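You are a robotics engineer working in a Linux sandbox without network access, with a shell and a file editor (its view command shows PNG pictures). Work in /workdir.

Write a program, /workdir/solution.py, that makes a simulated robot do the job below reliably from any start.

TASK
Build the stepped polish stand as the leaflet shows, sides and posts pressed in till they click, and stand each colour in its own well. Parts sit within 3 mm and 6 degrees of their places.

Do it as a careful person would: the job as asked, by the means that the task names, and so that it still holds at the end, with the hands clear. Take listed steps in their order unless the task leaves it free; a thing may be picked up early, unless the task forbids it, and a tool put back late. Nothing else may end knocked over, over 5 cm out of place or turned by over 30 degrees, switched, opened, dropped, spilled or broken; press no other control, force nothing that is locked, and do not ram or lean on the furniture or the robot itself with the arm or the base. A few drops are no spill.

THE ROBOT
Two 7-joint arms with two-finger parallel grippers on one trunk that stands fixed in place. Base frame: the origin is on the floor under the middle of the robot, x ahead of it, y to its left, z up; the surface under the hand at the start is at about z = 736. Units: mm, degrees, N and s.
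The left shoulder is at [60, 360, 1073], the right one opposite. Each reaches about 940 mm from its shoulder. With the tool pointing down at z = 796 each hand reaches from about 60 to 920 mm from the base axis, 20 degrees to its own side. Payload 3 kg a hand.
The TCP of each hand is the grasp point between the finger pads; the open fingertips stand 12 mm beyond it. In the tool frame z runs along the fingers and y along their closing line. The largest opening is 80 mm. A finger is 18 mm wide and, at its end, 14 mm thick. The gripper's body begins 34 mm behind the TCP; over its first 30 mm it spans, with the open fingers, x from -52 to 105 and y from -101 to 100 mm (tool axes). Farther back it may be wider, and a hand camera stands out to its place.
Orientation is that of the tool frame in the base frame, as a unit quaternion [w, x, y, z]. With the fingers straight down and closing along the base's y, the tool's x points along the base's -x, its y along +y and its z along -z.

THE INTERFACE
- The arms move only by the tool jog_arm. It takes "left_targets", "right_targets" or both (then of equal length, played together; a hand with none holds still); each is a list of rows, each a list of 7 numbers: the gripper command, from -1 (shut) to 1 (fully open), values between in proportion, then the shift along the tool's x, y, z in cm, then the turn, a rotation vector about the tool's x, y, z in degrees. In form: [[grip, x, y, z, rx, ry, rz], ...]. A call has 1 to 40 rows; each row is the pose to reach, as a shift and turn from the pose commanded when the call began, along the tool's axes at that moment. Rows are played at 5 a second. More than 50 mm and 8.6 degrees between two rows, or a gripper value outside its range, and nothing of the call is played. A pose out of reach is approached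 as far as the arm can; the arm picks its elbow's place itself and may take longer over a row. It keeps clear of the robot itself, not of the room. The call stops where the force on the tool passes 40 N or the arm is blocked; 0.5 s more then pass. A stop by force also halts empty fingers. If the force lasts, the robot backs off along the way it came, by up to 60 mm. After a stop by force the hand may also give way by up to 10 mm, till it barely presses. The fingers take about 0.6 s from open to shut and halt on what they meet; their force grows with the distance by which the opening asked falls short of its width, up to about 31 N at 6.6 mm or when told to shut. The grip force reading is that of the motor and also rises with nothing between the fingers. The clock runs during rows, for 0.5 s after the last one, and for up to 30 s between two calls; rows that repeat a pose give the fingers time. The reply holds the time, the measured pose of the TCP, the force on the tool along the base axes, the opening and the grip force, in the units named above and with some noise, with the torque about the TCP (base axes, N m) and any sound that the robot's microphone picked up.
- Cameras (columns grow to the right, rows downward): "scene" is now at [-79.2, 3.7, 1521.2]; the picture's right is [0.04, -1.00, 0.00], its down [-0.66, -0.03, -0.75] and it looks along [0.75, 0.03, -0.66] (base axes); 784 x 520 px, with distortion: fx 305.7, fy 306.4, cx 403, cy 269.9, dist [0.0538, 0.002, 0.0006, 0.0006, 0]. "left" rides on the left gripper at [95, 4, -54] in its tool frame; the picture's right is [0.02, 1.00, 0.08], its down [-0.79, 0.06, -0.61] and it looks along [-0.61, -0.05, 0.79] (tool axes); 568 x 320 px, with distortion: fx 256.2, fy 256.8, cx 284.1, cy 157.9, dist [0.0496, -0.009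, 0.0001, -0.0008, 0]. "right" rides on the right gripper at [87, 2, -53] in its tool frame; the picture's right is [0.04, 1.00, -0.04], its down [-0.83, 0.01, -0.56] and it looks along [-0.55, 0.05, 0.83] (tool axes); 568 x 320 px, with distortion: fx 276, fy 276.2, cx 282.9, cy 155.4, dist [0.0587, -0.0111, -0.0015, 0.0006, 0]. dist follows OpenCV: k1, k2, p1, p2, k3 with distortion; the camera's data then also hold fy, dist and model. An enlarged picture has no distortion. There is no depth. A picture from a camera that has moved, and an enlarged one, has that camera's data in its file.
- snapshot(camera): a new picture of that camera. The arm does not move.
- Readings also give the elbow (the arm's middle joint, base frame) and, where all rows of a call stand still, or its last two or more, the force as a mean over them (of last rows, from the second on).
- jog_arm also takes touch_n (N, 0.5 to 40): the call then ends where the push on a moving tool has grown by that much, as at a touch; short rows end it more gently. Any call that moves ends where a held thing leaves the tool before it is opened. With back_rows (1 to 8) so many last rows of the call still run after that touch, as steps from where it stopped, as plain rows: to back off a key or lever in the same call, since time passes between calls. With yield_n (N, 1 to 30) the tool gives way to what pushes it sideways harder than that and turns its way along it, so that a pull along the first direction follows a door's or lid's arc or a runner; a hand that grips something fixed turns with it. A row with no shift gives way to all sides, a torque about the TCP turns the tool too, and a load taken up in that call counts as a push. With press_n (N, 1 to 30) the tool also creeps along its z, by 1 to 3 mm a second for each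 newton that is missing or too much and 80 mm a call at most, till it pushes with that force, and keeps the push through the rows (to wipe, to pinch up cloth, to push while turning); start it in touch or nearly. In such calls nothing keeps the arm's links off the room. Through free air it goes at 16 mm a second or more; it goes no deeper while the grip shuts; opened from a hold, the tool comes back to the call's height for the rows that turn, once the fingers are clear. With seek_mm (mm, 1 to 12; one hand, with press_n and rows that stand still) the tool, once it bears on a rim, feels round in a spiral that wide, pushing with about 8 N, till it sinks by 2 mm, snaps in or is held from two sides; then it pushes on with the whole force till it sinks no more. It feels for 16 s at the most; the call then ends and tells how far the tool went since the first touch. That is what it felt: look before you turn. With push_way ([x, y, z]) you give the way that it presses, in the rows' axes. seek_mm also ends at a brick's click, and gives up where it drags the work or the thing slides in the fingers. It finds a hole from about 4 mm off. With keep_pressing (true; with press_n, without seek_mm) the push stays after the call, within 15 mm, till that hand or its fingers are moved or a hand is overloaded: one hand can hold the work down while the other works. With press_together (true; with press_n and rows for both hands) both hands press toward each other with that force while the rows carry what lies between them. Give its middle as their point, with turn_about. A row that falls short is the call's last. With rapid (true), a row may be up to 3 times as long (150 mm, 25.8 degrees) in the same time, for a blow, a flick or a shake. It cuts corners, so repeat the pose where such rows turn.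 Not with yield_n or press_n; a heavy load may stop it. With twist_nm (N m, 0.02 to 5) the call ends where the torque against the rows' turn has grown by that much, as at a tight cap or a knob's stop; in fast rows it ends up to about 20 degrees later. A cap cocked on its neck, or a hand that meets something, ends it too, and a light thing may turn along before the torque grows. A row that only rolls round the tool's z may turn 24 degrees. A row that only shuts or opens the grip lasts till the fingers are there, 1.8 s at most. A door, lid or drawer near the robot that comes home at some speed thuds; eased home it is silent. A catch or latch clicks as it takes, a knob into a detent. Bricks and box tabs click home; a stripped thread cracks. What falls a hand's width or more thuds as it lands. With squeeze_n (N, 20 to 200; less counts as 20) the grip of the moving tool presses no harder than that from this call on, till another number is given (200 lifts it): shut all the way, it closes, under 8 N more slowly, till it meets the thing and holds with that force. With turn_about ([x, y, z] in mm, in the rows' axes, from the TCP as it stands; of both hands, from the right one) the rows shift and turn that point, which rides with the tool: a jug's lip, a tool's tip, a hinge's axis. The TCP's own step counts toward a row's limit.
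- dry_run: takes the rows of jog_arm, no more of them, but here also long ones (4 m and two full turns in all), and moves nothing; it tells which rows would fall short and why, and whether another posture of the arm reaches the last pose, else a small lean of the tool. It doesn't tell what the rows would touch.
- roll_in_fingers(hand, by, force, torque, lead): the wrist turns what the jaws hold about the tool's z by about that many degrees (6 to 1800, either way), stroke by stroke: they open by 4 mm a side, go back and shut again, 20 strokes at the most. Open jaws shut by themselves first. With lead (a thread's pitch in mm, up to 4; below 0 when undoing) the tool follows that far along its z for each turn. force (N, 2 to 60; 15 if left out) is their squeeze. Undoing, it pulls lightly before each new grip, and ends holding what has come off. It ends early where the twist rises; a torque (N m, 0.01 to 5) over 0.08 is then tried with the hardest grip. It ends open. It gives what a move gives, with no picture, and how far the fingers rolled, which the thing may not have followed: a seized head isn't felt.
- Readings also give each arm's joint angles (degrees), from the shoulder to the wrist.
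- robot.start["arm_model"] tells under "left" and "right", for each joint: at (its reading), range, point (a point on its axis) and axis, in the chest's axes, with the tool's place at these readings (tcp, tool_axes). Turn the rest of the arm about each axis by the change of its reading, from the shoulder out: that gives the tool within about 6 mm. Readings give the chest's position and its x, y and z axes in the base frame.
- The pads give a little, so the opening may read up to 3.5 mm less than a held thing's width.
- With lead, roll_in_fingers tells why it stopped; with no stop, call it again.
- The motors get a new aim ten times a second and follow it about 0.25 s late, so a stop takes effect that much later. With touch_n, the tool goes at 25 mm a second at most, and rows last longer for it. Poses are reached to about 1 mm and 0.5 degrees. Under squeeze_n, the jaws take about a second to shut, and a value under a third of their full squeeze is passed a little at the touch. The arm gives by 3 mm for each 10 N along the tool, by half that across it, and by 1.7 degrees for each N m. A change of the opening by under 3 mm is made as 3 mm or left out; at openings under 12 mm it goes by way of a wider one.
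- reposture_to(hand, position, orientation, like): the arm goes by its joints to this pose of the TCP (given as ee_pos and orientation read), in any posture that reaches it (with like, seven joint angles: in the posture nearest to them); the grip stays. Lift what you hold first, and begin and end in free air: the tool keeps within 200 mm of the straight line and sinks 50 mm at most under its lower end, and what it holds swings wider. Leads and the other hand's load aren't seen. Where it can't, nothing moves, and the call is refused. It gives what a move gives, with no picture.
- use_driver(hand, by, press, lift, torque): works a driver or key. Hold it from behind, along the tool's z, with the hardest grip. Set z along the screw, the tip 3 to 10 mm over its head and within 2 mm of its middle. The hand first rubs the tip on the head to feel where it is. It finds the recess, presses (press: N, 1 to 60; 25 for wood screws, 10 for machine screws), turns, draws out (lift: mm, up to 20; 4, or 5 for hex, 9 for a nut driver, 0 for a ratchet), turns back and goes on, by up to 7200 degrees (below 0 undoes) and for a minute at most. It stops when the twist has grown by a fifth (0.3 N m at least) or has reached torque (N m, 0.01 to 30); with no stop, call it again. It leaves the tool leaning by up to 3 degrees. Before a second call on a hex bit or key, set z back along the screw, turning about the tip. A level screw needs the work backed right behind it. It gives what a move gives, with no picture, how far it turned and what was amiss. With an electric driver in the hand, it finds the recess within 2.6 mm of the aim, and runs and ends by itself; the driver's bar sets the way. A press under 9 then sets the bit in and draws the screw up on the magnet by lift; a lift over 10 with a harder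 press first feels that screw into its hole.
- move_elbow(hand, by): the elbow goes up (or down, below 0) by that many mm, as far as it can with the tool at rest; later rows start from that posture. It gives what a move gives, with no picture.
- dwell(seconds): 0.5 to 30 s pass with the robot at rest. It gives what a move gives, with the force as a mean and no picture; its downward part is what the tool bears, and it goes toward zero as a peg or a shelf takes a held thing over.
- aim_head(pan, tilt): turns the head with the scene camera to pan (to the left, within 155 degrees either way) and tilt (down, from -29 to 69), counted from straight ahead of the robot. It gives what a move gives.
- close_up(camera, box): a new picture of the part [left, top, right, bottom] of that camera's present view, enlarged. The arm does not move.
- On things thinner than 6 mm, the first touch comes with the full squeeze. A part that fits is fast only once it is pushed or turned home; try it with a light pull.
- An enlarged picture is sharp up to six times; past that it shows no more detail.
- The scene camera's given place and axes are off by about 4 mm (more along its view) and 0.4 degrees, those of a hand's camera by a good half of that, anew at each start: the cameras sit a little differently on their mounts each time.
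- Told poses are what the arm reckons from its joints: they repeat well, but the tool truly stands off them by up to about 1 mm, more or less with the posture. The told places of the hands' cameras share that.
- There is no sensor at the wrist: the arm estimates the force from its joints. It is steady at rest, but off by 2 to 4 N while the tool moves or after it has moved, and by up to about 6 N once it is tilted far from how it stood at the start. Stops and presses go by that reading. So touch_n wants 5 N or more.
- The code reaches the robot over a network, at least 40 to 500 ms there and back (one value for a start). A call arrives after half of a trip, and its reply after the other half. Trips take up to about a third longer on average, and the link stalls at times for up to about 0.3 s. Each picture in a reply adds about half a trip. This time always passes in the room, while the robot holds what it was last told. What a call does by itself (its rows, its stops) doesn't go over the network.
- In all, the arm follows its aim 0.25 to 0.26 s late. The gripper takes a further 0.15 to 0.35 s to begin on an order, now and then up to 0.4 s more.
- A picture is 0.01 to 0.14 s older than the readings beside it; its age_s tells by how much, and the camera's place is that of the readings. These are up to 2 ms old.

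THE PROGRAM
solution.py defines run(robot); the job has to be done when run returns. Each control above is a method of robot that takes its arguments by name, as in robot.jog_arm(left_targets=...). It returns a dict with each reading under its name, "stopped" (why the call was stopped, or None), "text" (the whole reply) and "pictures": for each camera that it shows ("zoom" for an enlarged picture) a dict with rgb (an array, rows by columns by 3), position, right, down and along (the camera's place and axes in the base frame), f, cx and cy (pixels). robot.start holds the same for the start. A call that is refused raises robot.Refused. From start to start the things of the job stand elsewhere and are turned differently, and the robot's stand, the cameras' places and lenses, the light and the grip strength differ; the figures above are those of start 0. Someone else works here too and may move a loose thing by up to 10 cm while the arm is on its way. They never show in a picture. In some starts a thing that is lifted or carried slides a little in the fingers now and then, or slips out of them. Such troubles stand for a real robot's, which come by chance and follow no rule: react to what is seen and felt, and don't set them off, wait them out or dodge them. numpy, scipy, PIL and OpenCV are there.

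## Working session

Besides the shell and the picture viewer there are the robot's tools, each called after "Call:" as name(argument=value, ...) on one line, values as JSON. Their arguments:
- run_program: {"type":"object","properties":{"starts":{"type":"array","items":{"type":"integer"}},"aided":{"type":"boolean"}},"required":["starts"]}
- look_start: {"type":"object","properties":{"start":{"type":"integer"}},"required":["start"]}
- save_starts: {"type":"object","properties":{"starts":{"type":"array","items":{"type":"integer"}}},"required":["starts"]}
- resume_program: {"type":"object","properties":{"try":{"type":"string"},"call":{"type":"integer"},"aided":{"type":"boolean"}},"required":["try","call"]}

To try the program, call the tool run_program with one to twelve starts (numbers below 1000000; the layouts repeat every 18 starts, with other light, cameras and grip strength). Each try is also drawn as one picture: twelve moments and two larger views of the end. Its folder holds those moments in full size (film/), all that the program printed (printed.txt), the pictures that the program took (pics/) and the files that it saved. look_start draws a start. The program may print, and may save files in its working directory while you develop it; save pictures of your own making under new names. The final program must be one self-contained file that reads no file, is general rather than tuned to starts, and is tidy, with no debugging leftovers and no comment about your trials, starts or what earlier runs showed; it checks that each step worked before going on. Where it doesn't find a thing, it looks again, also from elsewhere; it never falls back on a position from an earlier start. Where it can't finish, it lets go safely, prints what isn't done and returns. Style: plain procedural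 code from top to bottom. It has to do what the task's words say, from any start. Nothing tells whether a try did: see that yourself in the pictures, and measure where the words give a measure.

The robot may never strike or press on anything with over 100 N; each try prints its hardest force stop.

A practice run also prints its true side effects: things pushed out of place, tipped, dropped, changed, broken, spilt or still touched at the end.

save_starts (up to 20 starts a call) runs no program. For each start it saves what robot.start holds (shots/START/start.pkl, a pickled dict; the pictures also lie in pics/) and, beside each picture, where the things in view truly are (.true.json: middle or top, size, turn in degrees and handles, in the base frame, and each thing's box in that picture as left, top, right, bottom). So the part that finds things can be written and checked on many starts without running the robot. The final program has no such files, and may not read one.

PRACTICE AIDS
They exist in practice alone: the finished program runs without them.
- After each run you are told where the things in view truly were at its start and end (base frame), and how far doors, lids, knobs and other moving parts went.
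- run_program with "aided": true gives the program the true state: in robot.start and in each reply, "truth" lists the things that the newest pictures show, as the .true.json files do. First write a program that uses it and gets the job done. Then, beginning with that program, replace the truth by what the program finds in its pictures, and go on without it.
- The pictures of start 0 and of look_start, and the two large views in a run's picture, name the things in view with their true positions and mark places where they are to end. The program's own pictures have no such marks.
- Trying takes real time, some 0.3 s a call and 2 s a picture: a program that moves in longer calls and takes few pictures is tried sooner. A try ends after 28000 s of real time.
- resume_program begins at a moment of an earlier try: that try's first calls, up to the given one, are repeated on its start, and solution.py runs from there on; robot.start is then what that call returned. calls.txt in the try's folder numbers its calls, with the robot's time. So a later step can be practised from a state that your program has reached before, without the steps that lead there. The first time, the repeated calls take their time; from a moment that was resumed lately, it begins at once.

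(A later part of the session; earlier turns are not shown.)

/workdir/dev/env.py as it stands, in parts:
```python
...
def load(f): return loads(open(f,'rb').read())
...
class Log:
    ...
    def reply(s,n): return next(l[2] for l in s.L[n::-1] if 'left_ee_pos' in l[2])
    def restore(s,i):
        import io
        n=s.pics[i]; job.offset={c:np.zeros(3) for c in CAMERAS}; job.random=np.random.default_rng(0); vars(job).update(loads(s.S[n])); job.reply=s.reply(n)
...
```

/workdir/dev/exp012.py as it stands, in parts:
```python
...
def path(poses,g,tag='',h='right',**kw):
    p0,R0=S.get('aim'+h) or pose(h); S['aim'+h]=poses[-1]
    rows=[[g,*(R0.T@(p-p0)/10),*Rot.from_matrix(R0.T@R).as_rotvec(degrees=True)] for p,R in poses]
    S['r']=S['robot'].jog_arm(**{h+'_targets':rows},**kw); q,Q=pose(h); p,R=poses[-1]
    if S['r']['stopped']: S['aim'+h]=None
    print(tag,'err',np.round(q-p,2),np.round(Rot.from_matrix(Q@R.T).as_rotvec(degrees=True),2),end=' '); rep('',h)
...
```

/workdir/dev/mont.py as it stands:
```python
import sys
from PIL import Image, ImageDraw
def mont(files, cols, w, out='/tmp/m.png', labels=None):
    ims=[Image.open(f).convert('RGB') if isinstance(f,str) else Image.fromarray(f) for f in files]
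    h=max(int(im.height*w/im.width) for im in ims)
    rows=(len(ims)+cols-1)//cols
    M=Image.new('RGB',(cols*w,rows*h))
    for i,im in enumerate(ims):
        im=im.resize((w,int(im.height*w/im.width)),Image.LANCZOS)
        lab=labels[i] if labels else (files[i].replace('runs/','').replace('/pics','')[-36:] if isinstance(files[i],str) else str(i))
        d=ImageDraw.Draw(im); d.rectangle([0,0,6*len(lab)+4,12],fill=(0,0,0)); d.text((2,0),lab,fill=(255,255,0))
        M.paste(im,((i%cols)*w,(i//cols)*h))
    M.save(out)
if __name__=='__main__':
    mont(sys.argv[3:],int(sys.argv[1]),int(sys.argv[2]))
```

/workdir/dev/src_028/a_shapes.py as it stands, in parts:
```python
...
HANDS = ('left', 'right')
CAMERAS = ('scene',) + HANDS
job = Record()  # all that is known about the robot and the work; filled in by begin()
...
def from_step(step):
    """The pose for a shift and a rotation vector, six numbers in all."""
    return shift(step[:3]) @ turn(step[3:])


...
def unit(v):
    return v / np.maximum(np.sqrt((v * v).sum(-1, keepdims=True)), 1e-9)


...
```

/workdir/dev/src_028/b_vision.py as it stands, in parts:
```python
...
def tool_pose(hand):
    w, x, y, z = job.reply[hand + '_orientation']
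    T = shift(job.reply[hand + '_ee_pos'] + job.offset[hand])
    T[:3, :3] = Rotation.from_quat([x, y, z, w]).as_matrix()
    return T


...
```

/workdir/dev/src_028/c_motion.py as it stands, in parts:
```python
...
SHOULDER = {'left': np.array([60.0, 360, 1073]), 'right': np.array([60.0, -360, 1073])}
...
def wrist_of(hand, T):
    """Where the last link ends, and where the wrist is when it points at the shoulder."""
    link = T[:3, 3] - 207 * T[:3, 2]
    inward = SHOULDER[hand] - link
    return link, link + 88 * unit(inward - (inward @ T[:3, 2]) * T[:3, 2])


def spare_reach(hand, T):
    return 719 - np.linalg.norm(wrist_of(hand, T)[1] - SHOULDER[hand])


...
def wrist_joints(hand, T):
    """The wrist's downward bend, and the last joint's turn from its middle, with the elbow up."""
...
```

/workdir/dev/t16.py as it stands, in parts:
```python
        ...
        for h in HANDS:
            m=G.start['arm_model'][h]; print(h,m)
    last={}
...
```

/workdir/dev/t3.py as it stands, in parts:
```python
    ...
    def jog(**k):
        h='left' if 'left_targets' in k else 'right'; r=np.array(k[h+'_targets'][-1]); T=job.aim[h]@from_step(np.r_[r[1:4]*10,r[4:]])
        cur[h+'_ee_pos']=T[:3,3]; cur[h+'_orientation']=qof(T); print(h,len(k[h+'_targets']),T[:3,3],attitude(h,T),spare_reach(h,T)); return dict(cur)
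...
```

```bash
cd /workdir/dev; cat src/d_survey.py; cat env.py; cat brief.py; cat build.py; cat debug.py
```

```text
# ---------------------------------------------------------------- the stand and its places

KIT = {'ledge': 3, 'sign': 1, 'bottle': 12, 'side': 2, 'post': 2}
CLICKS = ('side', 'post')


def leaflet_steps():
    """The places to fill, as one list for each step of the leaflet."""
    def slot(name, kind, *offset, on=None):
        return Record(name=name, kind=kind, offset=np.array(offset, float), on=on, part=None,
                      colour=None)

    ends, tiers = (('left', 1), ('right', -1)), ('bottom', 'middle', 'top')
    sides = [slot(end + ' side', 'side', GROOVE_X, s * GROOVE_Y, SEAT_FLOOR) for end, s in ends]
    posts = [slot(end + ' post', 'post', SOCKET_X, s * SOCKET_Y, SEAT_FLOOR) for end, s in ends]
    sign = [slot('sign', 'sign', SOCKET_X, 0, SEAT_FLOOR + FORK_FLOOR)]
    ledges = [slot(tier + ' ledge', 'ledge', GROOVE_X + x, 0, SEAT_FLOOR + z)
              for tier, (x, z) in zip(tiers, STEPS)]
    rows = [[slot('bottle %d of the %s' % (k + 1, ledge.name), 'bottle', 0, y, WELL_FLOOR, on=ledge)
             for k, y in enumerate(WELLS_Y)] for ledge in ledges[::-1]]
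    return [sides, posts, sign, ledges] + rows


def seat_of(slot):
    return (slot.on.part if slot.on else job.base).T @ shift(slot.offset * job.scale)


def stand():
    return [job.base] + [part for part in job.parts if part.placed]


def loose(kinds=KIT):
    return [part for part in job.parts if part.kind in kinds and not part.placed]


def missing(kind):
    return KIT[kind] - sum(part.kind == kind for part in job.parts)


def empty(slots):
    return [slot for slot in slots if slot.part is None]


def upright(part):
    return part.T[2, 2] > 0.99


def on_mat(x, y, z=0.0):
    return apply(job.mat, np.array([x, y, z]))


# ---------------------------------------------------------------- getting to know the work

# The rounds of a search: whether fallen parts are looked for, and the further looks that each
# hand takes for it, as a place on its half of the mat and the hand's roll.
SEARCHES = ((False, ((0, 270, 30), (40, 250, 125))),
            (True, ((40, 40, 100), (-130, 270, 125), (-130, 60, 70), (0, 120, -80))),
            (True, ()))


def look_at(hand, point, roll, height):
    park(OTHER[hand])
    travel(hand, viewpoint(hand, point, -roll * OWN_SIDE[hand], height), 80)
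    return snapshot(hand)


def get_bearings():
    """Find the base and the leaflet, and calibrate the three cameras on the base."""
    park_both()
    job.parts, job.wide = [], snapshot('scene')
    job.base, view = find_base(job.wide)
    if job.base is None:
        raise Setback('the base was not found')
    job.parts, job.mat = [job.base], job.base.T
    look_at_leaflet()
    views = [look_at(hand, on_mat(0, 0), roll, 240) for hand in HANDS for roll in (115, -75)]
    if calibrate(job.base, [view] + views) < 0.7:
        raise Setback('the pictures of the base do not agree')
    job.mat = job.base.T
    job.grasps = {kind: grasps_of(kind) for kind in KIT}


def colour_of(part, points, views):
    """The colour that the head's camera sees at points of a part; None if they are hidden."""
    for view in views:
        pixels = project(view, points)
        seen = in_picture(view, pixels) & ~hidden(points, view, part)
        if view.camera == 'scene' and seen.mean() > 0.6:
            return np.median(view.image[cells(view, pixels[seen])], 0)
    return None


def disc(radius):
    return np.vstack([ring(0, 0, share * radius, 10)[:, :3] for share in (0.3, 0.65, 1)])


def look_at_leaflet():
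    """Find the leaflet, and note the colour that its view from above shows in each well."""
    park_both()
    view = close_up(job.wide, np.array([on_mat(130, -370), on_mat(130, 370), on_mat(420, 0, 280)]))
    job.parts = [part for part in job.parts if part.kind != 'leaflet']
    leaflet = find_leaflet(view)
    if leaflet is None:
        raise Setback('the leaflet was not found')
    job.parts.append(leaflet)
    for slot in job.slots:
        if slot.on and slot.colour is None and len(job.parts) > 2:
            x, y, _ = (slot.on.offset + slot.offset + disc(5)).T
            slot.colour = colour_of(leaflet, apply(leaflet.T, on_chart(x, y)), [view])


def look_from_head():
    """Close pictures of the mat's middle, right and left, with the hands out of the way."""
    park_both()
    return [close_up(job.wide, apply(job.mat, grid((-185, 100), (y - 170, y + 170), (0, 225))))
            for y in (0, -270, 270)]


def follow_stand(views):
    """Bring the stand's pose up to date, also if it has been moved."""
    known = job.base.T
    score = refit(stand(), views)
    if score < 0.55:
        near = [shifted(known @ turn(Z, yaw), (120, 120, 0), 5) for yaw in range(-30, 31, 3)]
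        carry_along(stand(), best_poses('base', np.concatenate(near), views[0], 5, 1)[0])
        score = refit(stand(), views)
    note('stand from head', score, step_between(known, job.base.T))
    if score < 0.45:
        carry_along(stand(), known)
        raise Setback('the stand was not found')


def is_seated(slot, view):
    """Fit a placed part to the picture, and tell whether that shows it in its seat."""
    part, seat = slot.part, seat_of(slot)
    if part.kind == 'sign':  # it can lie anywhere along its forks
        along = np.array([seat @ shift(0, y, 0) for y in range(-30, 31)])
        seat = best_poses('sign', along, view, 1.2, 1)[0]
    part.T = seat
    score = fit([part], [view], seat, (1, 1, 0.5, 0.5, 0.5, 0.5))
    distance, angle = apart(seat, part.T)
    if view.camera != 'scene' or distance > 1.2 or score < 0.5 or part.kind == 'sign': note('after', score, step_between(seat_of(slot), part.T), view.camera, slot.name)
    return distance < 2.5 and angle < 5 and not refuted([part], [view], 0.65)


def check_stand(view):
    """Whether every placed part is seen in its seat, by the head or else by a hand.

    If not, the last one that was placed of them counts as loose again; it may hide the others.
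    """
    bearers = [slot.on for slot in job.slots if slot.part]
    doubted = [slot for slot in job.slots if slot.part and slot.kind not in CLICKS
               and slot not in bearers and not is_seated(slot, view)]
    if doubted:
        hand = min(HANDS, key=lambda hand: np.linalg.norm(job.base.T[:3, 3] - SHOULDER[hand]))
        view = look_at(hand, job.base.T[:3, 3] + 70 * Z, -45, 210)
        look_at_stand(view)
        doubted = [slot for slot in doubted if not is_seated(slot, view)]
    if doubted:
        slot = max(doubted, key=lambda slot: slot.filled_at)
        note('UNSEATED', slot.name, len(doubted))
        slot.part.placed, slot.part = False, None
    return not doubted


def search(views):
    """Forget the loose parts that have left their places, and look for all that is missing."""
    held = job.held and job.held.part
    job.parts = [part for part in job.parts
                 if part not in loose() or part is held or not is_gone(part, views)]
    for fallen, lookouts in SEARCHES:
        if not any(map(missing, KIT)):
            break
        views = views + [look_at(hand, on_mat(x, y * OWN_SIDE[hand]), roll, 260) for hand in HANDS
                         if not held or hand != job.held.hand for x, y, roll in lookouts]
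        for kind in filter(missing, KIT):
            find(kind, views, fallen)
        note('missing', {kind: missing(kind) for kind in KIT if missing(kind)})


def survey():
    """Bring all that is known of the table up to date."""
    views = look_from_head()
    follow_stand(views)
    search(views)
    while not (job.held or any(map(missing, KIT)) or check_stand(views[0])):
        search(views)
    for bottle in loose(['bottle']):
        if bottle.colour is None and upright(bottle):
            top = apply(bottle.T, (disc(6) + CAP_TOP * Z) * job.scale)
            bottle.colour = colour_of(bottle, top, views)
    job.floor, job.disturbed = job.mat[2, 3] - 9, False


def shades(things):
    """Tinge and lightness of the things' colours, each against that of all; nan if not seen."""
    logs = np.log([[np.nan] * 3 if thing.colour is None else thing.colour + 12 for thing in things])
    logs -= np.nanmean(logs, 0)
    light = logs.mean(1, keepdims=True)
    return np.c_[(logs - light) / np.nanstd(logs - light), light / np.nanstd(light)]


def parts_for(slot):
    """The loose parts that belong in a place."""
    if slot.kind != 'bottle':
        return loose([slot.kind])
    wells, bottles = ([x for x in things if x.kind == 'bottle'] for things in (job.slots, job.parts))
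    unlike = np.nan_to_num(((shades(wells)[:, None] - shades(bottles)) ** 2).sum(-1))
    unlike -= 1000 * np.array([[well.part is bottle for bottle in bottles] for well in wells])
    return [bottles[b] for w, b in zip(*linear_sum_assignment(unlike))
            if wells[w] is slot and bottles[b].colour is not None]


def begin(robot):
    vars(job).clear()
    job.robot, job.reply, job.pan = robot, robot.start, robot.start['head pan, tilt'][0]
    job.correction = {camera: np.eye(4) for camera in CAMERAS}
    job.offset = {camera: np.zeros(3) for camera in CAMERAS}
    job.aim = {hand: tool_pose(hand) for hand in HANDS}
    job.opening = {hand: 80.0 for hand in HANDS}
    job.mount = {hand: inverse(tool_pose(hand)) @ camera_pose(robot.start['pictures'][hand])
                 for hand in HANDS}
    job.parts, job.tried, job.attempts, job.scale, job.clicked = [], [], [], 1.0, False
    job.held = job.way_back = job.base = job.grasps = None
    job.random, job.steps = np.random.default_rng(0), leaflet_steps()
    job.slots = sum(job.steps, [])
    job.floor = 940  # nothing on the table is taller; the table itself once the parts are known
import sys,pickle,time; sys.path.insert(0,'/workdir/dev')
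from build import source
open('/tmp/sol.py','w').write(source())
exec(compile(source(),'/tmp/sol.py','exec'),globals())
from mont import mont
np.set_printoptions(precision=2,suppress=True,linewidth=200)
def note(*a): print(*[np.round(x,2) if isinstance(x,(float,np.ndarray,np.floating)) else x for x in a])
import io
class _U(pickle.Unpickler):
    def find_class(s,m,n): return Record if n=='SimpleNamespace' else super().find_class(m,n)
def loads(b): return _U(io.BytesIO(b)).load()
def load(f): return loads(open(f,'rb').read())
def draw(view,parts=None,k=1):
    im=cv2.resize(np.clip(view.rgb,0,255).astype(np.uint8),None,fx=k,fy=k,interpolation=cv2.INTER_CUBIC)
    for p in parts or job.parts:
        pts,ac,off,px=measure(p,view,.8); ok=abs(np.nan_to_num(off,nan=9))<np.hypot(.8*px,.4)
        for u,o in zip(project(view,pts),ok): cv2.circle(im,tuple(int(v) for v in np.rint(((u+.5)*k-.5)*8)),10,(0,255,0) if o else (0,80,255),-1,cv2.LINE_AA,3)
    return im
def xya(T): return np.r_[T[:3,3],bearing(T[:3,0])]
import glob
from PIL import Image
class Log:
    "a logged run: Log(dir).view(i) gives the view of the i-th picture call"
    def __init__(s,d):
        d='/workdir/runs/'+d; s.L,s.S=load(d+'/log.pkl'); s.files=[f for f in sorted(glob.glob(d+'/pics/*.png')) if '/000_' not in f]
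        s.pics=[i for i,l in enumerate(s.L) if i and l[2].get('pictures')]; s.d=d
        s.files.sort(key=lambda f:int(f.split('/')[-1].split('_')[0]))
        s.start=s.L[0][2]; s.Refused=Exception
    def reply(s,n): return next(l[2] for l in s.L[n::-1] if 'left_ee_pos' in l[2])
    def restore(s,i):
        import io
        n=s.pics[i]; job.offset={c:np.zeros(3) for c in CAMERAS}; job.random=np.random.default_rng(0); vars(job).update(loads(s.S[n])); job.reply=s.reply(n)
    def view(s,i):
        n=s.pics[i]; job.reply=s.reply(n); name,kw,r=s.L[n]
        p=dict(next(iter(r['pictures'].values()))); p['rgb']=np.array(Image.open(s.files[i]).convert('RGB'))
        return make_view(kw['camera'],p)
import sys,re,glob
for d in sorted(sum((glob.glob('/workdir/runs/'+a) for a in sys.argv[1:]),[]),key=lambda d:(d.split('_start')[0],int(d.split('start')[-1]))):
    t=open(d+'/printed.txt').read(); L=t.split('\n')
    def mn(k): 
        v=[float(x) for x in re.findall(r'\] '+k+r' ([\d.]+)',t)]; return f'{k} {min(v):.2f}' if v else ''
    print('==',d.split('/')[-1],'probes',' '.join(a[:2]+b for a,b in re.findall(r'IN (\w+) (\d+)',t)),'|',*[mn(k) for k in ('pick look','in hand','stand','after')],'|',*re.findall(r'cpu \d+',t))
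    plan=''; last=None
    for i,l in enumerate(L):
        if 'PLAN' in l: plan=l.split('PLAN')[1].split(' cost')[0]
        if any(k in l for k in ('SETBACK','MISFIT','TURNED','SLIDE','DROP','UNSEAT','PLAN pass','HEARD','Error','missing {\'')):
            if l.split(']')[-1]!=last: print('   ',l[:110],'<',plan)
            last=l.split(']')[-1]
    n=[l for l in L if l.startswith('Not done')]
    if n: print('   ',len(n),n[0][:150])
import glob,sys,pickle,base64,zlib
def source(): return ''.join(open(f).read() for f in sorted(glob.glob('/workdir/dev/src/*.py')))
if __name__=='__main__':
    s=source()
    for a in sys.argv[1:]:
        if a.startswith('state='):
            d,n=a[6:].split(':'); L,S=pickle.load(open(f'/workdir/runs/{d}/log.pkl','rb')); k=max(k for k in S if k<=int(n))
            s+=f'''

def restore_state(robot):
    import pickle, base64, zlib, io
    class U(pickle.Unpickler):
        def find_class(s, m, n): return Record if n == 'SimpleNamespace' else super().find_class(m, n)
    vars(job).update(U(io.BytesIO(zlib.decompress(base64.b64decode({base64.b64encode(zlib.compress(S[k]))!r})))).load())
    job.robot = robot; job.reply = robot.dwell(seconds=0.5); job.aim = {{h: tool_pose(h) for h in HANDS}}
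    job.grasps = {{kind: grasps_of(kind) for kind in KIT}}
'''
        else: s+='\n\n'+open(f'/workdir/dev/{a}.py').read()
    open('/workdir/solution.py','w').write(s); print(len(s.split('\n')),'lines')
import pickle, time as _time, traceback
np.set_printoptions(precision=2, suppress=True, linewidth=200)
import types
Record.__reduce__ = lambda s: (types.SimpleNamespace, (), vars(s))
_LOG = []; _SNAP = {}
class _Spy:
    def __init__(s, robot): s._r = robot; s.start = robot.start; s.Refused = robot.Refused; s._keep('start', {}, robot.start)
    def _keep(s, name, kw, r):
        r = dict(r); r['pictures'] = {c: {k: v for k, v in p.items() if k != 'rgb'} for c, p in r.get('pictures', {}).items()}
        _LOG.append((name, kw, r))
    def __getattr__(s, name):
        def call(**kw):
            if name in ('snapshot', 'close_up'): _snap()
            r = getattr(s._r, name)(**kw); s._keep(name, kw, r); return r
        return call
def _snap():
    _SNAP[len(_LOG)] = pickle.dumps({k: (Record(**dict(vars(v), rgb=None, image=None, edge_distance=None)) if k == 'wide' else v) for k, v in vars(job).items() if k not in ('robot', 'reply', 'grasps')})
def note(*a): print('[%d %.0fs]' % (len(_LOG) - 1, job.reply['time_s']), *[np.round(x, 2) if isinstance(x, (float, np.ndarray, np.floating)) else x for x in a])
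_run = run
def run(robot):
    t = _time.process_time()
    try: _run(_Spy(robot))
    except Exception: print(traceback.format_exc())
    finally:
        pickle.dump((_LOG, _SNAP), open('log.pkl', 'wb')); print('cpu', round(_time.process_time() - t)); print(' ' * 3000)
```

```bash
cd /workdir; ls runs | tail -12; ls runs/028_start116 | head; grep -n "" runs/028_start116/printed.txt | grep -v "^[0-9]*: *$" | tail -60 | cut -c1-200; sed -n 275,300p runs/028_start116/calls.txt | cut -c1-200
```

```text
027_start31
027_start33
027_start34
027_start35
028_start109
028_start111
028_start114
028_start115
028_start116
028_start118
028_start120
028_start124
calls.txt
film
film.png
log.pkl
pics
printed.txt
solution.py
221:[276 542s] stand 0.88 [0.04 0.1  0.02 0.11] [ 0.63 -0.35 -0.58  0.06] [-0.34 -0.1  -0.05] 92.94
222:[276 542s] after 0.95 [-0.21  0.29 -0.04 -0.15 -0.01  0.04] left top ledge
223:[277 542s] PLAN bottle 1 of the top ledge left cost 4.66 at [ 0.   0.  57.5] tilt -30.0 w 15.77 None
224:[279 550s] pick look 0.8 [-1.03  0.08 -0.28  0.    0.    0.52]
225:[281 555s] steer [-0.35 -0.86 -0.38]
226:[282 556s] steer [-0.05  0.54 -0.78]
227:[283 557s] steer [0.15 0.14 0.12]
228:[284 558s] gap 15.8 15.77 slack [ 0.17  0.    0.03  0.    0.26 -0.  ] [-0.7, -0.5, 0.8]
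229:[286 562s] SETBACK the left arm fell short
230:Setback: the left arm fell short
231:[287 562s] SETBACK the left arm fell short
232:Setback: the left arm fell short
233:[288 563s] SETBACK the left arm fell short
234:Setback: the left arm fell short
235:[289 564s] SETBACK the left arm fell short
236:Setback: the left arm fell short
237:[290 565s] SETBACK the left arm fell short
238:Setback: the left arm fell short
239:[291 566s] SETBACK the left arm fell short
240:Setback: the left arm fell short
241:[292 567s] SETBACK the left arm fell short
242:Setback: the left arm fell short
243:[293 568s] SETBACK the left arm fell short
244:Setback: the left arm fell short
245:[294 569s] SETBACK the left arm fell short
246:Setback: the left arm fell short
247:[295 570s] SETBACK it found no way there; nothing moved
248:Setback: it found no way there; nothing moved
249:[296 571s] SETBACK it found no way there; nothing moved
250:Setback: it found no way there; nothing moved
251:[297 572s] SETBACK it found no way there; nothing moved
252:Setback: it found no way there; nothing moved
253:[298 573s] SETBACK it found no way there; nothing moved
254:Setback: it found no way there; nothing moved
255:[299 574s] SETBACK it found no way there; nothing moved
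256:Setback: it found no way there; nothing moved
257:[300 575s] SETBACK it found no way there; nothing moved
258:Setback: it found no way there; nothing moved
259:[301 576s] SETBACK it found no way there; nothing moved
260:Setback: it found no way there; nothing moved
261:[302 578s] SETBACK it found no way there; nothing moved
262:Setback: it found no way there; nothing moved
263:[303 579s] SETBACK it found no way there; nothing moved
264:Setback: it found no way there; nothing moved
265:[304 580s] SETBACK it found no way there; nothing moved
266:Setback: it found no way there; nothing moved
267:While letting go: it found no way there; nothing moved
268:Not done: the bottle 1 of the top ledge
269:Not done: the bottle 2 of the top ledge
270:Not done: the bottle 3 of the top ledge
271:Not done: the bottle 4 of the top ledge
272:Not done: the bottle 1 of the middle ledge
273:Not done: the bottle 2 of the middle ledge
274:Not done: the bottle 3 of the middle ledge
275:Not done: the bottle 4 of the middle ledge
276:Not done: the bottle 1 of the bottom ledge
277:Not done: the bottle 2 of the bottom ledge
278:Not done: the bottle 3 of the bottom ledge
279:Not done: the bottle 4 of the bottom ledge
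280:cpu 250
275 541.9 s jog_arm
276 542.0 s snapshot
277 544.2 s dry_run
278 550.4 s jog_arm
279 550.6 s snapshot
280 552.2 s jog_arm
281 554.9 s jog_arm
282 555.8 s jog_arm
283 556.8 s jog_arm
284 558.0 s jog_arm
285 559.9 s jog_arm
286 561.5 s jog_arm
287 562.5 s jog_arm
288 563.3 s jog_arm
289 564.2 s jog_arm
290 565.2 s jog_arm
291 566.1 s jog_arm
292 567.0 s jog_arm
293 567.9 s jog_arm
294 568.8 s jog_arm
295 569.8 s jog_arm
296 570.8 s jog_arm
297 571.9 s jog_arm
298 573.0 s jog_arm
299 574.3 s jog_arm
300 575.4 s jog_arm
```

```bash
cd /workdir/dev; export OMP_NUM_THREADS=1; cat > t50.py <<'E'
from env import *
g=Log('028_start116')
for n in list(range(256,297)):
    if n>=len(g.L): break
    name,kw,r=g.L[n]
    if 'left_ee_pos' not in r: print(n,name,r['text'][:200].replace('\n','|')); continue
    job.reply=r; T=tool_pose('left')
    ex=[l for l in r['text'].split('\n') if 'reach' in l or 'short' in l]
    if name=='jog_arm' and (n>274 or n%4==0): print(n,name,len(kw.get('left_targets',[])),np.array(r['left_ee_pos']),np.array(r['left_joint angles']).round(),'spare %.0f'%spare_reach('left',T),np.round(wrist_joints('left',T)),ex[0][:260] if ex and n<289 else '')
E
python3 t50.py
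```

```text
Traceback (most recent call last):
  File "/workdir/dev/t50.py", line 7, in <module>
    job.reply=r; T=tool_pose('left')
                   ~~~~~~~~~^^^^^^^^
  File "/tmp/sol.py", line 303, in tool_pose
    T = shift(job.reply[hand + '_ee_pos'] + job.offset[hand])
                                            ^^^^^^^^^^
AttributeError: 'Record' object has no attribute 'offset'
```

View /workdir/runs/028_start116/film.png

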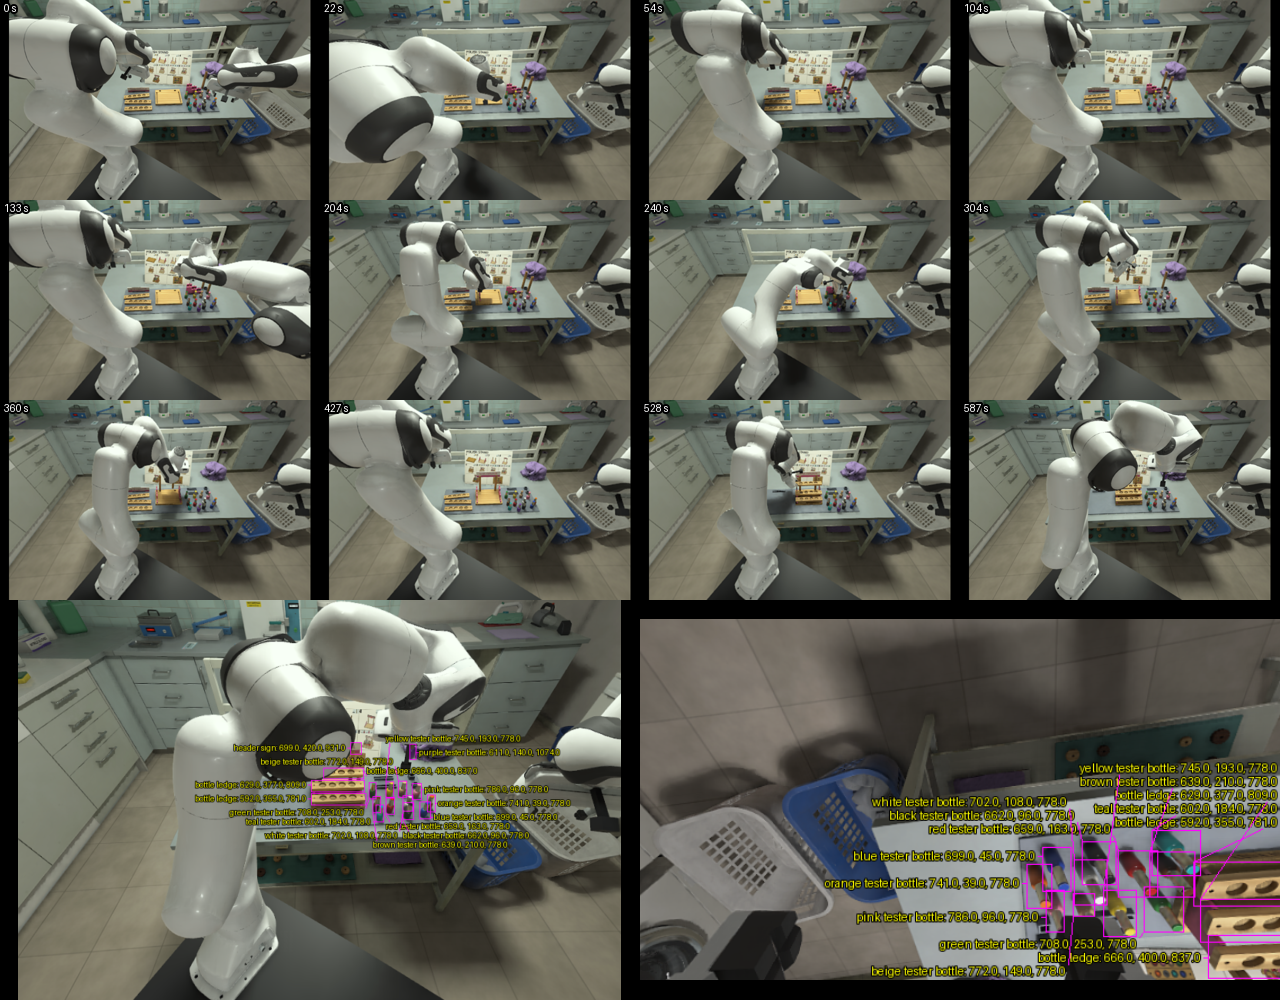

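```bash
cd /workdir/dev; export OMP_NUM_THREADS=1; sed -i "s/^for n in list/g.restore(len(g.pics)-1)\nfor n in list/" t50.py; python3 t50.py
```

```text
256 jog_arm 1 [357.1 627.3 794.3] [-19.  22. -32. 142.  61.  53.  19.] spare 356 [26. 63.] 
260 jog_arm 6 [369.  607.9 785.9] [-17.  22. -29. 143.  64.  51.  19.] spare 363 [23. 61.] 
262 snapshot taken
263 close_up 6.06 times; it has an f, cx and cy of its own
264 jog_arm 2 [617.3 481.3 879.7] [ -1.  21. -18. 123.  62.  47.  55.] spare 262 [20. 93.] 
268 jog_arm 1 [616.7 480.9 861.7] [ -2.  24. -17. 123.  64.  46.  52.] spare 262 [19. 91.] 
272 jog_arm 2 [617.2 481.1 847.9] [ -2.  26. -17. 122.  66.  46.  51.] spare 259 [17. 89.] 
275 jog_arm 7 [605.3 500.5 880.2] [ -3.  21. -19. 124.  61.  48.  53.] spare 265 [22. 92.] 
276 snapshot taken
277 dry_run every row is in reach
278 jog_arm 27 [603.6 115.8 836.4] [ 29.  41.  11. 101. 118. -33. -78.] spare 275 [ -2. 130.] 
279 snapshot taken
280 jog_arm 1 [603.1 117.3 836.9] [ 31.  41.   8. 101. 120. -32. -80.] spare 276 [ -1. 130.] 
281 jog_arm 9 [622.5 121.5 801.4] [ 32.  47.   5.  96. 120. -30. -80.] spare 254 [ -4. 127.] 
282 jog_arm 1 [622.2 120.1 801.8] [ 32.  47.   5.  96. 120. -30. -80.] spare 253 [ -4. 128.] 
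283 jog_arm 1 [622.  120.5 800.9] [ 33.  47.   5.  96. 120. -30. -80.] spare 254 [ -4. 128.] 
284 jog_arm 1 [622.  120.7 800.9] [ 32.  47.   5.  96. 120. -30. -80.] spare 253 [ -4. 128.] 
285 jog_arm 6 [622.3 121.1 826.8] [ 30.  44.   8.  96. 122. -32. -83.] spare 259 [ -1. 127.] 
286 jog_arm 18 [621.8 121.3 911.8] [  48.   38.  -21.   91.  164.  -33. -121.] spare 271 [  7. 126.] left hand out of reach, approached as far as the arm can: row 4 (row 4: joint 5, 6 at its end (1 is at the shoulder); short by 17.0 mm and 0.0 degrees)
287 jog_arm 7 [620.  122.9 922.6] [  49.   36.  -21.   92.  163.  -33. -120.] spare 275 [  7. 127.] left hand out of reach, approached as far as the arm can: row 1 (row 1: joint 5, 6 at its end (1 is at the shoulder); short by 13.0 mm and 1.0 degrees)
288 jog_arm 9 [619.8 123.9 933.1] [  48.   35.  -21.   92.  162.  -33. -121.] spare 277 [  8. 125.] left hand out of reach, approached as far as the arm can: row 1 (row 1: joint 5, 6 at its end (1 is at the shoulder); short by 13.0 mm and 1.0 degrees)
289 jog_arm 9 [618.5 124.3 944.2] [  49.   33.  -21.   93.  162.  -33. -120.] spare 280 [  8. 126.] 
290 jog_arm 9 [618.1 125.4 953.8] [  49.   32.  -21.   94.  161.  -33. -120.] spare 283 [  8. 125.] 
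291 jog_arm 10 [617.4 127.1 964.5] [  51.   31.  -24.   94.  164.  -33. -123.] spare 285 [  8. 125.] 
292 jog_arm 10 [615.8 128.  973.8] [  51.   30.  -24.   95.  163.  -33. -122.] spare 288 [  8. 125.] 
293 jog_arm 10 [615.5 129.2 984.7] [  52.   28.  -24.   96.  162.  -33. -122.] spare 290 [  8. 125.] 
294 jog_arm 9 [614.3 129.8 992.5] [  51.   27.  -24.   96.  162.  -33. -122.] spare 292 [  9. 124.] 
295 jog_arm 9 [ 613.   130.9 1002.4] [  54.   26.  -27.   97.  164.  -33. -124.] spare 294 [  9. 123.] 
296 jog_arm 11 [ 612.   131.8 1012.4] [  54.   25.  -28.   97.  163.  -33. -124.] spare 296 [  9. 124.] 
```

```bash
cd /workdir/dev; export OMP_NUM_THREADS=1; cat > t51.py <<'E'
from env import *
import os
job.offset={c:np.zeros(3) for c in CAMERAS}
for d in sorted(glob.glob('/workdir/runs/02[3-8]_*')):
    if not os.path.exists(d+'/log.pkl'): continue
    L,S=load(d+'/log.pkl'); out=[]
    for h in HANDS:
        on=None
        for n,(name,kw,r) in enumerate(L):
            if 'left_ee_pos' not in r: continue
            job.reply=r; q=r[h+'_joint angles']; fl=q[5]<3 or abs(q[4])>100
            if fl and on is None: on=[n,np.round(q[4:6]),np.round(wrist_joints(h,tool_pose(h))),min(q[5],99),abs(q[4])]
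            if fl: on[3]=min(on[3],q[5]); on[4]=max(on[4],abs(q[4]))
            if not fl and on: out.append('%s %d-%d %s %s min6 %.0f max5 %.0f %s'%(h[0],on[0],n,on[1],on[2],on[3],on[4],name[:3])); on=None
        if on: out.append('%s %d-END %s %s'%(h[0],on[0],on[1],on[2]))
    if out: print(d.split('/')[-1],'; '.join(out))
E
python3 t51.py | cut -c1-420; grep -c "REPOSTURE True" ../runs/028*/printed.txt
```

```text
023_start25 r 586-588 [-116.   73.] [ 11. -76.] min6 73 max5 116 jog
025_start41 r 93-95 [13.  1.] [  1. 129.] min6 1 max5 13 jog
026_start21 r 113-118 [10.  3.] [  3. 133.] min6 2 max5 10 jog
027_start26 l 258-568 [124. -33.] [ -0. 135.] min6 -33 max5 165 rep
027_start27 r 359-360 [0. 3.] [-0. 76.] min6 3 max5 0 jog
027_start29 l 660-665 [-16.   3.] [ 2. 70.] min6 3 max5 16 jog
028_start116 l 278-END [118. -33.] [ -1. 129.]
../runs/028_start109/printed.txt:0
../runs/028_start111/printed.txt:0
../runs/028_start114/printed.txt:0
../runs/028_start115/printed.txt:0
../runs/028_start116/printed.txt:0
../runs/028_start118/printed.txt:0
../runs/028_start120/printed.txt:0
../runs/028_start124/printed.txt:0
```

```bash
cd /workdir/dev; export OMP_NUM_THREADS=1; cat t11.py; cat > t52.py <<'E'
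from env import *
for run,n0 in (('028_start116',278),('027_start26',258)):
    g=Log(run); g.restore(len(g.pics)-1)
    job.reply=g.reply(n0-1); A=tool_pose('left')
    for row in g.L[n0][1]['left_targets'][::2]:
        T=A@from_step(np.r_[np.array(row[1:4])*10,row[4:]]); reach=wrist_of('left',T)[1]-SHOULDER['left']
        print(T[:3,3].round(),np.round(wrist_joints('left',T)),'side %.0f'%np.degrees(np.arcsin(unit(np.cross(Z,reach))@T[:3,2])))
    print()
print(g.start['arm_model']['left'])
E
python3 t52.py | cut -c1-1800
```

```text
from env import *
import env
def show(p):
    g=p.grasp
    return f"{p.part.kind[:4]}{'' if p.slot else '=>' if p.heir else '>'}:{g.hand[0]}{p.cost:.1f}"+('ds'[int(g.T[2,3]>76*job.scale-8)] if p.part.kind=='bottle' else f"/w{g.width:.0f}")+(f"[w{p.heir.width:.0f}{'s' if p.heir.seats else ''}]" if p.heir else '')
def fake_park(h): job.aim[h]=shift(SHOULDER[h]) @ turn(Z, job.pan + 10 * OWN_SIDE[h]) @ shift(490, 0, -10) @ DOWN
env.park=fake_park; env.in_reach=lambda h,P:len(P)<=40
def simulate(N):
    t=time.time(); n=0
    while len(stand())<=N and n<34:
        n+=1; t1=time.time()
        try: p=next_transfer()
        except Setback as e: print('FAIL',e,end=''); break
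        print(show(p)+(f'({time.time()-t1:.0f}s)' if time.time()-t1>8 else ''),end=' ',flush=True); p.part.T=p.target; job.aim[p.grasp.hand]=p.way_out@p.target@p.put.spin@p.grasp.T; job.held=None
        if p.heir:
            fake_park(p.grasp.hand); job.aim[p.heir.hand]=p.target@p.heir.T; job.held=Record(**dict(vars(p.heir),part=p.part))
        elif p.part.kind=='bottle' and p.part.colour is None: p.part.colour=np.random.uniform(20,200,3)
        if p.slot: p.slot.part=p.part; p.part.placed=True
    print(f' {time.time()-t:.0f}s',flush=True)
def prep():
    job.tried=[]; job.held=None; job.random=np.random.default_rng(0); job.floor=job.mat[2,3]-9; job.grasps={k:grasps_of(k) for k in KIT}
    for h in HANDS: fake_park(h)
if __name__=='__main__':
  N=int(sys.argv[1])
  for st in sys.argv[2:]:
    if st[0]=='f':
        vars(job).update(load(f"jobs/fall{st[1:]}.pkl")); prep(); print('==',st,[(p.kind,)+tuple(int(v) for v in step_between(job.mat,p.T)[:3])+(round(p.T[2,2],1),) for p in job.new],end=' ')
    else:
        vars(job).update(load(f"jobs/job{st}.pkl")); job.mat=job.base.T; prep(); print('==',st,round(xya(job.base.T)[3]),end=' ')
        job.steps=leaflet_steps(); job.slots=sum(job.steps,[])
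        rng=np.random.default_rng(int(st)); C=rng.uniform(20,200,(12,3))
        for x,c in zip(job.slots[8:],C): x.colour=c
        for x,c in zip(loose(['bottle']),rng.permutation(C)): x.colour=c
    simulate(N)
[582. 495. 880.] [20. 90.] side -35
[537. 483. 880.] [18. 85.] side -35
[537. 464. 878.] [15. 78.] side -33
[538. 427. 873.] [ 8. 68.] side -28
[538. 389. 868.] [ 1. 68.] side -23
[538. 351. 863.] [-5. 71.] side -17
[538. 314. 858.] [-9. 80.] side -10
[538. 276. 853.] [-13.  96.] side -3
[539. 239. 848.] [-14. 115.] side 3
[539. 201. 844.] [-11. 130.] side 10
[539. 163. 839.] [ -9. 137.] side 17
[539. 145. 836.] [ -8. 138.] side 20
[582. 125. 836.] [ -4. 133.] side 20
[603. 116. 836.] [ -2. 130.] side 20

[582. 498. 876.] [19. 84.] side -40
[537. 486. 876.] [17. 79.] side -40
[537. 467. 874.] [14. 72.] side -38
[537. 429. 869.] [ 6. 63.] side -33
[538. 391. 865.] [-2. 63.] side -27
[538. 353. 860.] [-8. 66.] side -20
[538. 315. 856.] [-12.  76.] side -12
[539. 277. 851.] [-15.  93.] side -4
[539. 239. 846.] [-15. 116.] side 3
[540. 201. 842.] [-12. 133.] side 10
[540. 163. 837.] [ -8. 141.] side 17
[540. 144. 835.] [ -7. 142.] side 21
[583. 124. 835.] [ -3. 137.] side 21
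[604. 115. 835.] [ -1. 134.] side 21

{'at': [-6.2, -29.56, 2.02, 153.96, 1.22, 55.56, -5.12], 'range': [[-164.0, 164.0], [-99.0, 99.0], [-164.0, 164.0], [6.0, 174.0], [-164.0, 164.0], [-33.0, 179.0], [-209.0, 119.0]], 'point': [[60.0, 360.0, 0.0], [60.0, 360.0, 0.0], [-95.0, 343.2, 274.9], [-23.4, 348.0, 315.5], [338.8, 378.7, 166.6], [338.8, 378.7, 166.6], [426.5, 386.6, 59.7]], 'axis': [[0.0, 0.0, -1.0], [-0.1079, 0.9942, 0.0], [0.4904, 0.0532, -0.8699], [-0.0774, 0.9969, 0.0174], [-0.8217, -0.0736, 0.5651], [-0.0894, 0.996, -0.0002], [-0.0006, 0.0002, 1.0]], 'slides': [False, False, False, False, False, False, False], 'tcp': [426.5, 386.6, -40.3], 'tool_axes': [[-1.0, -0.0001, -0.0006], [-0.0001, 1.0, -0.0002], [0.0006, -0.0002, -1.0]]}
```

```bash
cd /workdir; awk -F'[][ ]' '{ if ($2>=130 && $2<=185) print }' runs/028_start114/printed.txt | cut -c1-190; echo; awk -F'[][ ]' '{ if ($2>=238 && $2<=250) print }' runs/028_start109/printed.txt | cut -c1-230; echo; head -8 runs/028_start118/printed.txt | cut -c1-200; head -12 runs/028_start118/calls.txt
```

```text
[130 357s] lower 5.5 lag -0.2 [-0.3, -0.5, 1.6] []
[131 358s] slid [1.8, -1.7, 1.2] [66.44 -0.17 -1.32  0.12 -2.71 -0.08]
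[132 360s] level 0.8 [-1.5, 0.7, 1.0] [67.39 -0.18 -4.69  0.17 -0.16  0.06]
[133 362s] lower 3.5 lag 0.1 [-0.4, 0.0, 1.7] []
[133 362s] probe 0 [ 0.16 -0.35  5.49  0.19 -0.27  0.06]
[133 362s] IN side 0
[134 363s] lower 3.5 lag 0.0 [0.1, -0.5, 1.3] []
[135 364s] lower 3.5 lag 3.2 [-2.1, 0.5, 5.7] []
[136 364s] lower -2.6 lag -2.6 [-0.5, -0.3, 3.4] []
[137 366s] press [-2.7  1.6  6.4] False
[138 367s] press [-5.8  3.8 13. ] False
[139 368s] press [-3.2  2.9 15.3] True
[143 375s] stand 0.91 [ 0.24 -0.13  0.21 -0.02] [-2.47  0.01 -0.37  0.34] [-0.26  0.12 -0.11] 96.54
[143 375s] after 0.82 [ 0.01 -0.08 -0.1  -0.09 -0.03 -0.01] left left side
[145 385s] REPOSTURE False
[148 385s] stand from head 0.96 [ 0.07  0.08  0.   -0.    0.   -0.1 ]
[148 385s]    follow bottle [ 575.51 -264.68  739.81] 0.81 [-2.53 -0.11  0.  ]
[149 385s] PLAN right side right cost 5.12 at [ 0.    0.   50.16] tilt 5.0 w 8.68 None
[151 392s] pick look 0.89 [ 0.52  0.99 -0.14  0.    0.    0.4 ]
[153 396s] steer [-0.42  0.47 -1.46]
[154 397s] steer [-0.32  0.17 -0.36]
[155 398s] steer [-0.32  0.27 -0.46]
[157 400s] SETBACK stopped in row 1 (right hand): the force on the tool passed its limit at 40 N (the readings are from after the stop); the commanded pose is now the measured one
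[164 409s] stand from head 0.97 [-0.    0.02  0.    0.   -0.    0.  ]
[165 409s] PLAN right side right cost 11.33 at [ 0.    0.   50.16] tilt 5.0 w 8.68 None
[167 416s] pick look 0.86 [-0.12  0.23 -0.18  0.    0.   -0.21]
[169 420s] steer [-0.57  0.51 -0.44]
[170 420s] steer [ 0.33 -0.39 -0.24]
[171 421s] steer [ 0.43 -0.19 -0.04]
[173 423s] gap 8.2 8.68 slack [-0.22  0.    0.45  0.    0.08  0.  ] [1.3, -0.2, 0.7]
[178 435s] in hand 0.57 22.32 0.14 17.81
[178 435s]    slip [ 5.94 20.14] [-2.51  0.17  7.93 -0.2  -0.16 -0.16] foot [-1.94 -0.36 -8.12]
[178 435s] stand 0.94 [ 0.11  0.42  0.06 -0.01] [-2.32  0.43 -0.29  0.24] [ 0.18 -0.12  0.03] 96.51
[180 441s] steer [ 0.59 -0.08 -0.42]
[181 442s] steer [ 0.49 -0.07 -0.54]
[182 443s] steer [-0.31  0.23  0.86]
[184 446s] lower 5.5 lag -0.1 [0.3, 0.1, 0.1] []
[185 447s] slid [2.9, 0.8, -0.6] [67.11 -0.31 -1.92  0.2  -2.55 -0.16]

[238 452s] steer [-0.09  0.91  0.09]
[240 455s] gap 42.6 42.63 slack [ 0.09  0.   -0.12 -0.    0.06 -0.  ] [0.5, -0.6, -0.9]
[244 461s] in hand 0.98 53.85 0.66 69.26
[244 461s]    slip [67.13 59.72] [ 0.08  0.11 -0.09  0.01 -0.08  0.07] foot [-0.11 -0.07  0.08]
[244 461s] stand 0.9 [ 0.92 -0.69  0.08 -0.76] [ 0.91  0.08 -0.53 -0.69] [-0.02  0.24 -0.3 ] 96.88
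[246 467s] MISFIT stopped in row 4 (left hand): the force on the tool changed by as much as was asked; the commanded pose now lies on the row's line, as far along as the tool got
[248 468s] PLAN stage ledge left cost 1.48 at [ 0.11 -0.01 14.27] tilt -4.86 w 42.63 None

[5 6s] SETBACK the base was not found
Setback: the base was not found
[8 6s] SETBACK the base was not found
Setback: the base was not found
[11 6s] SETBACK the base was not found
Setback: the base was not found
[14 6s] SETBACK the base was not found
Setback: the base was not found
1 3.2 s jog_arm
2 5.6 s jog_arm
3 5.7 s snapshot
4 6.2 s close_up
5 7.6 s close_up
6 8.8 s snapshot
7 9.3 s close_up
8 10.6 s close_up
9 11.9 s snapshot
10 12.4 s close_up
11 13.7 s close_up
12 14.9 s snapshot
```

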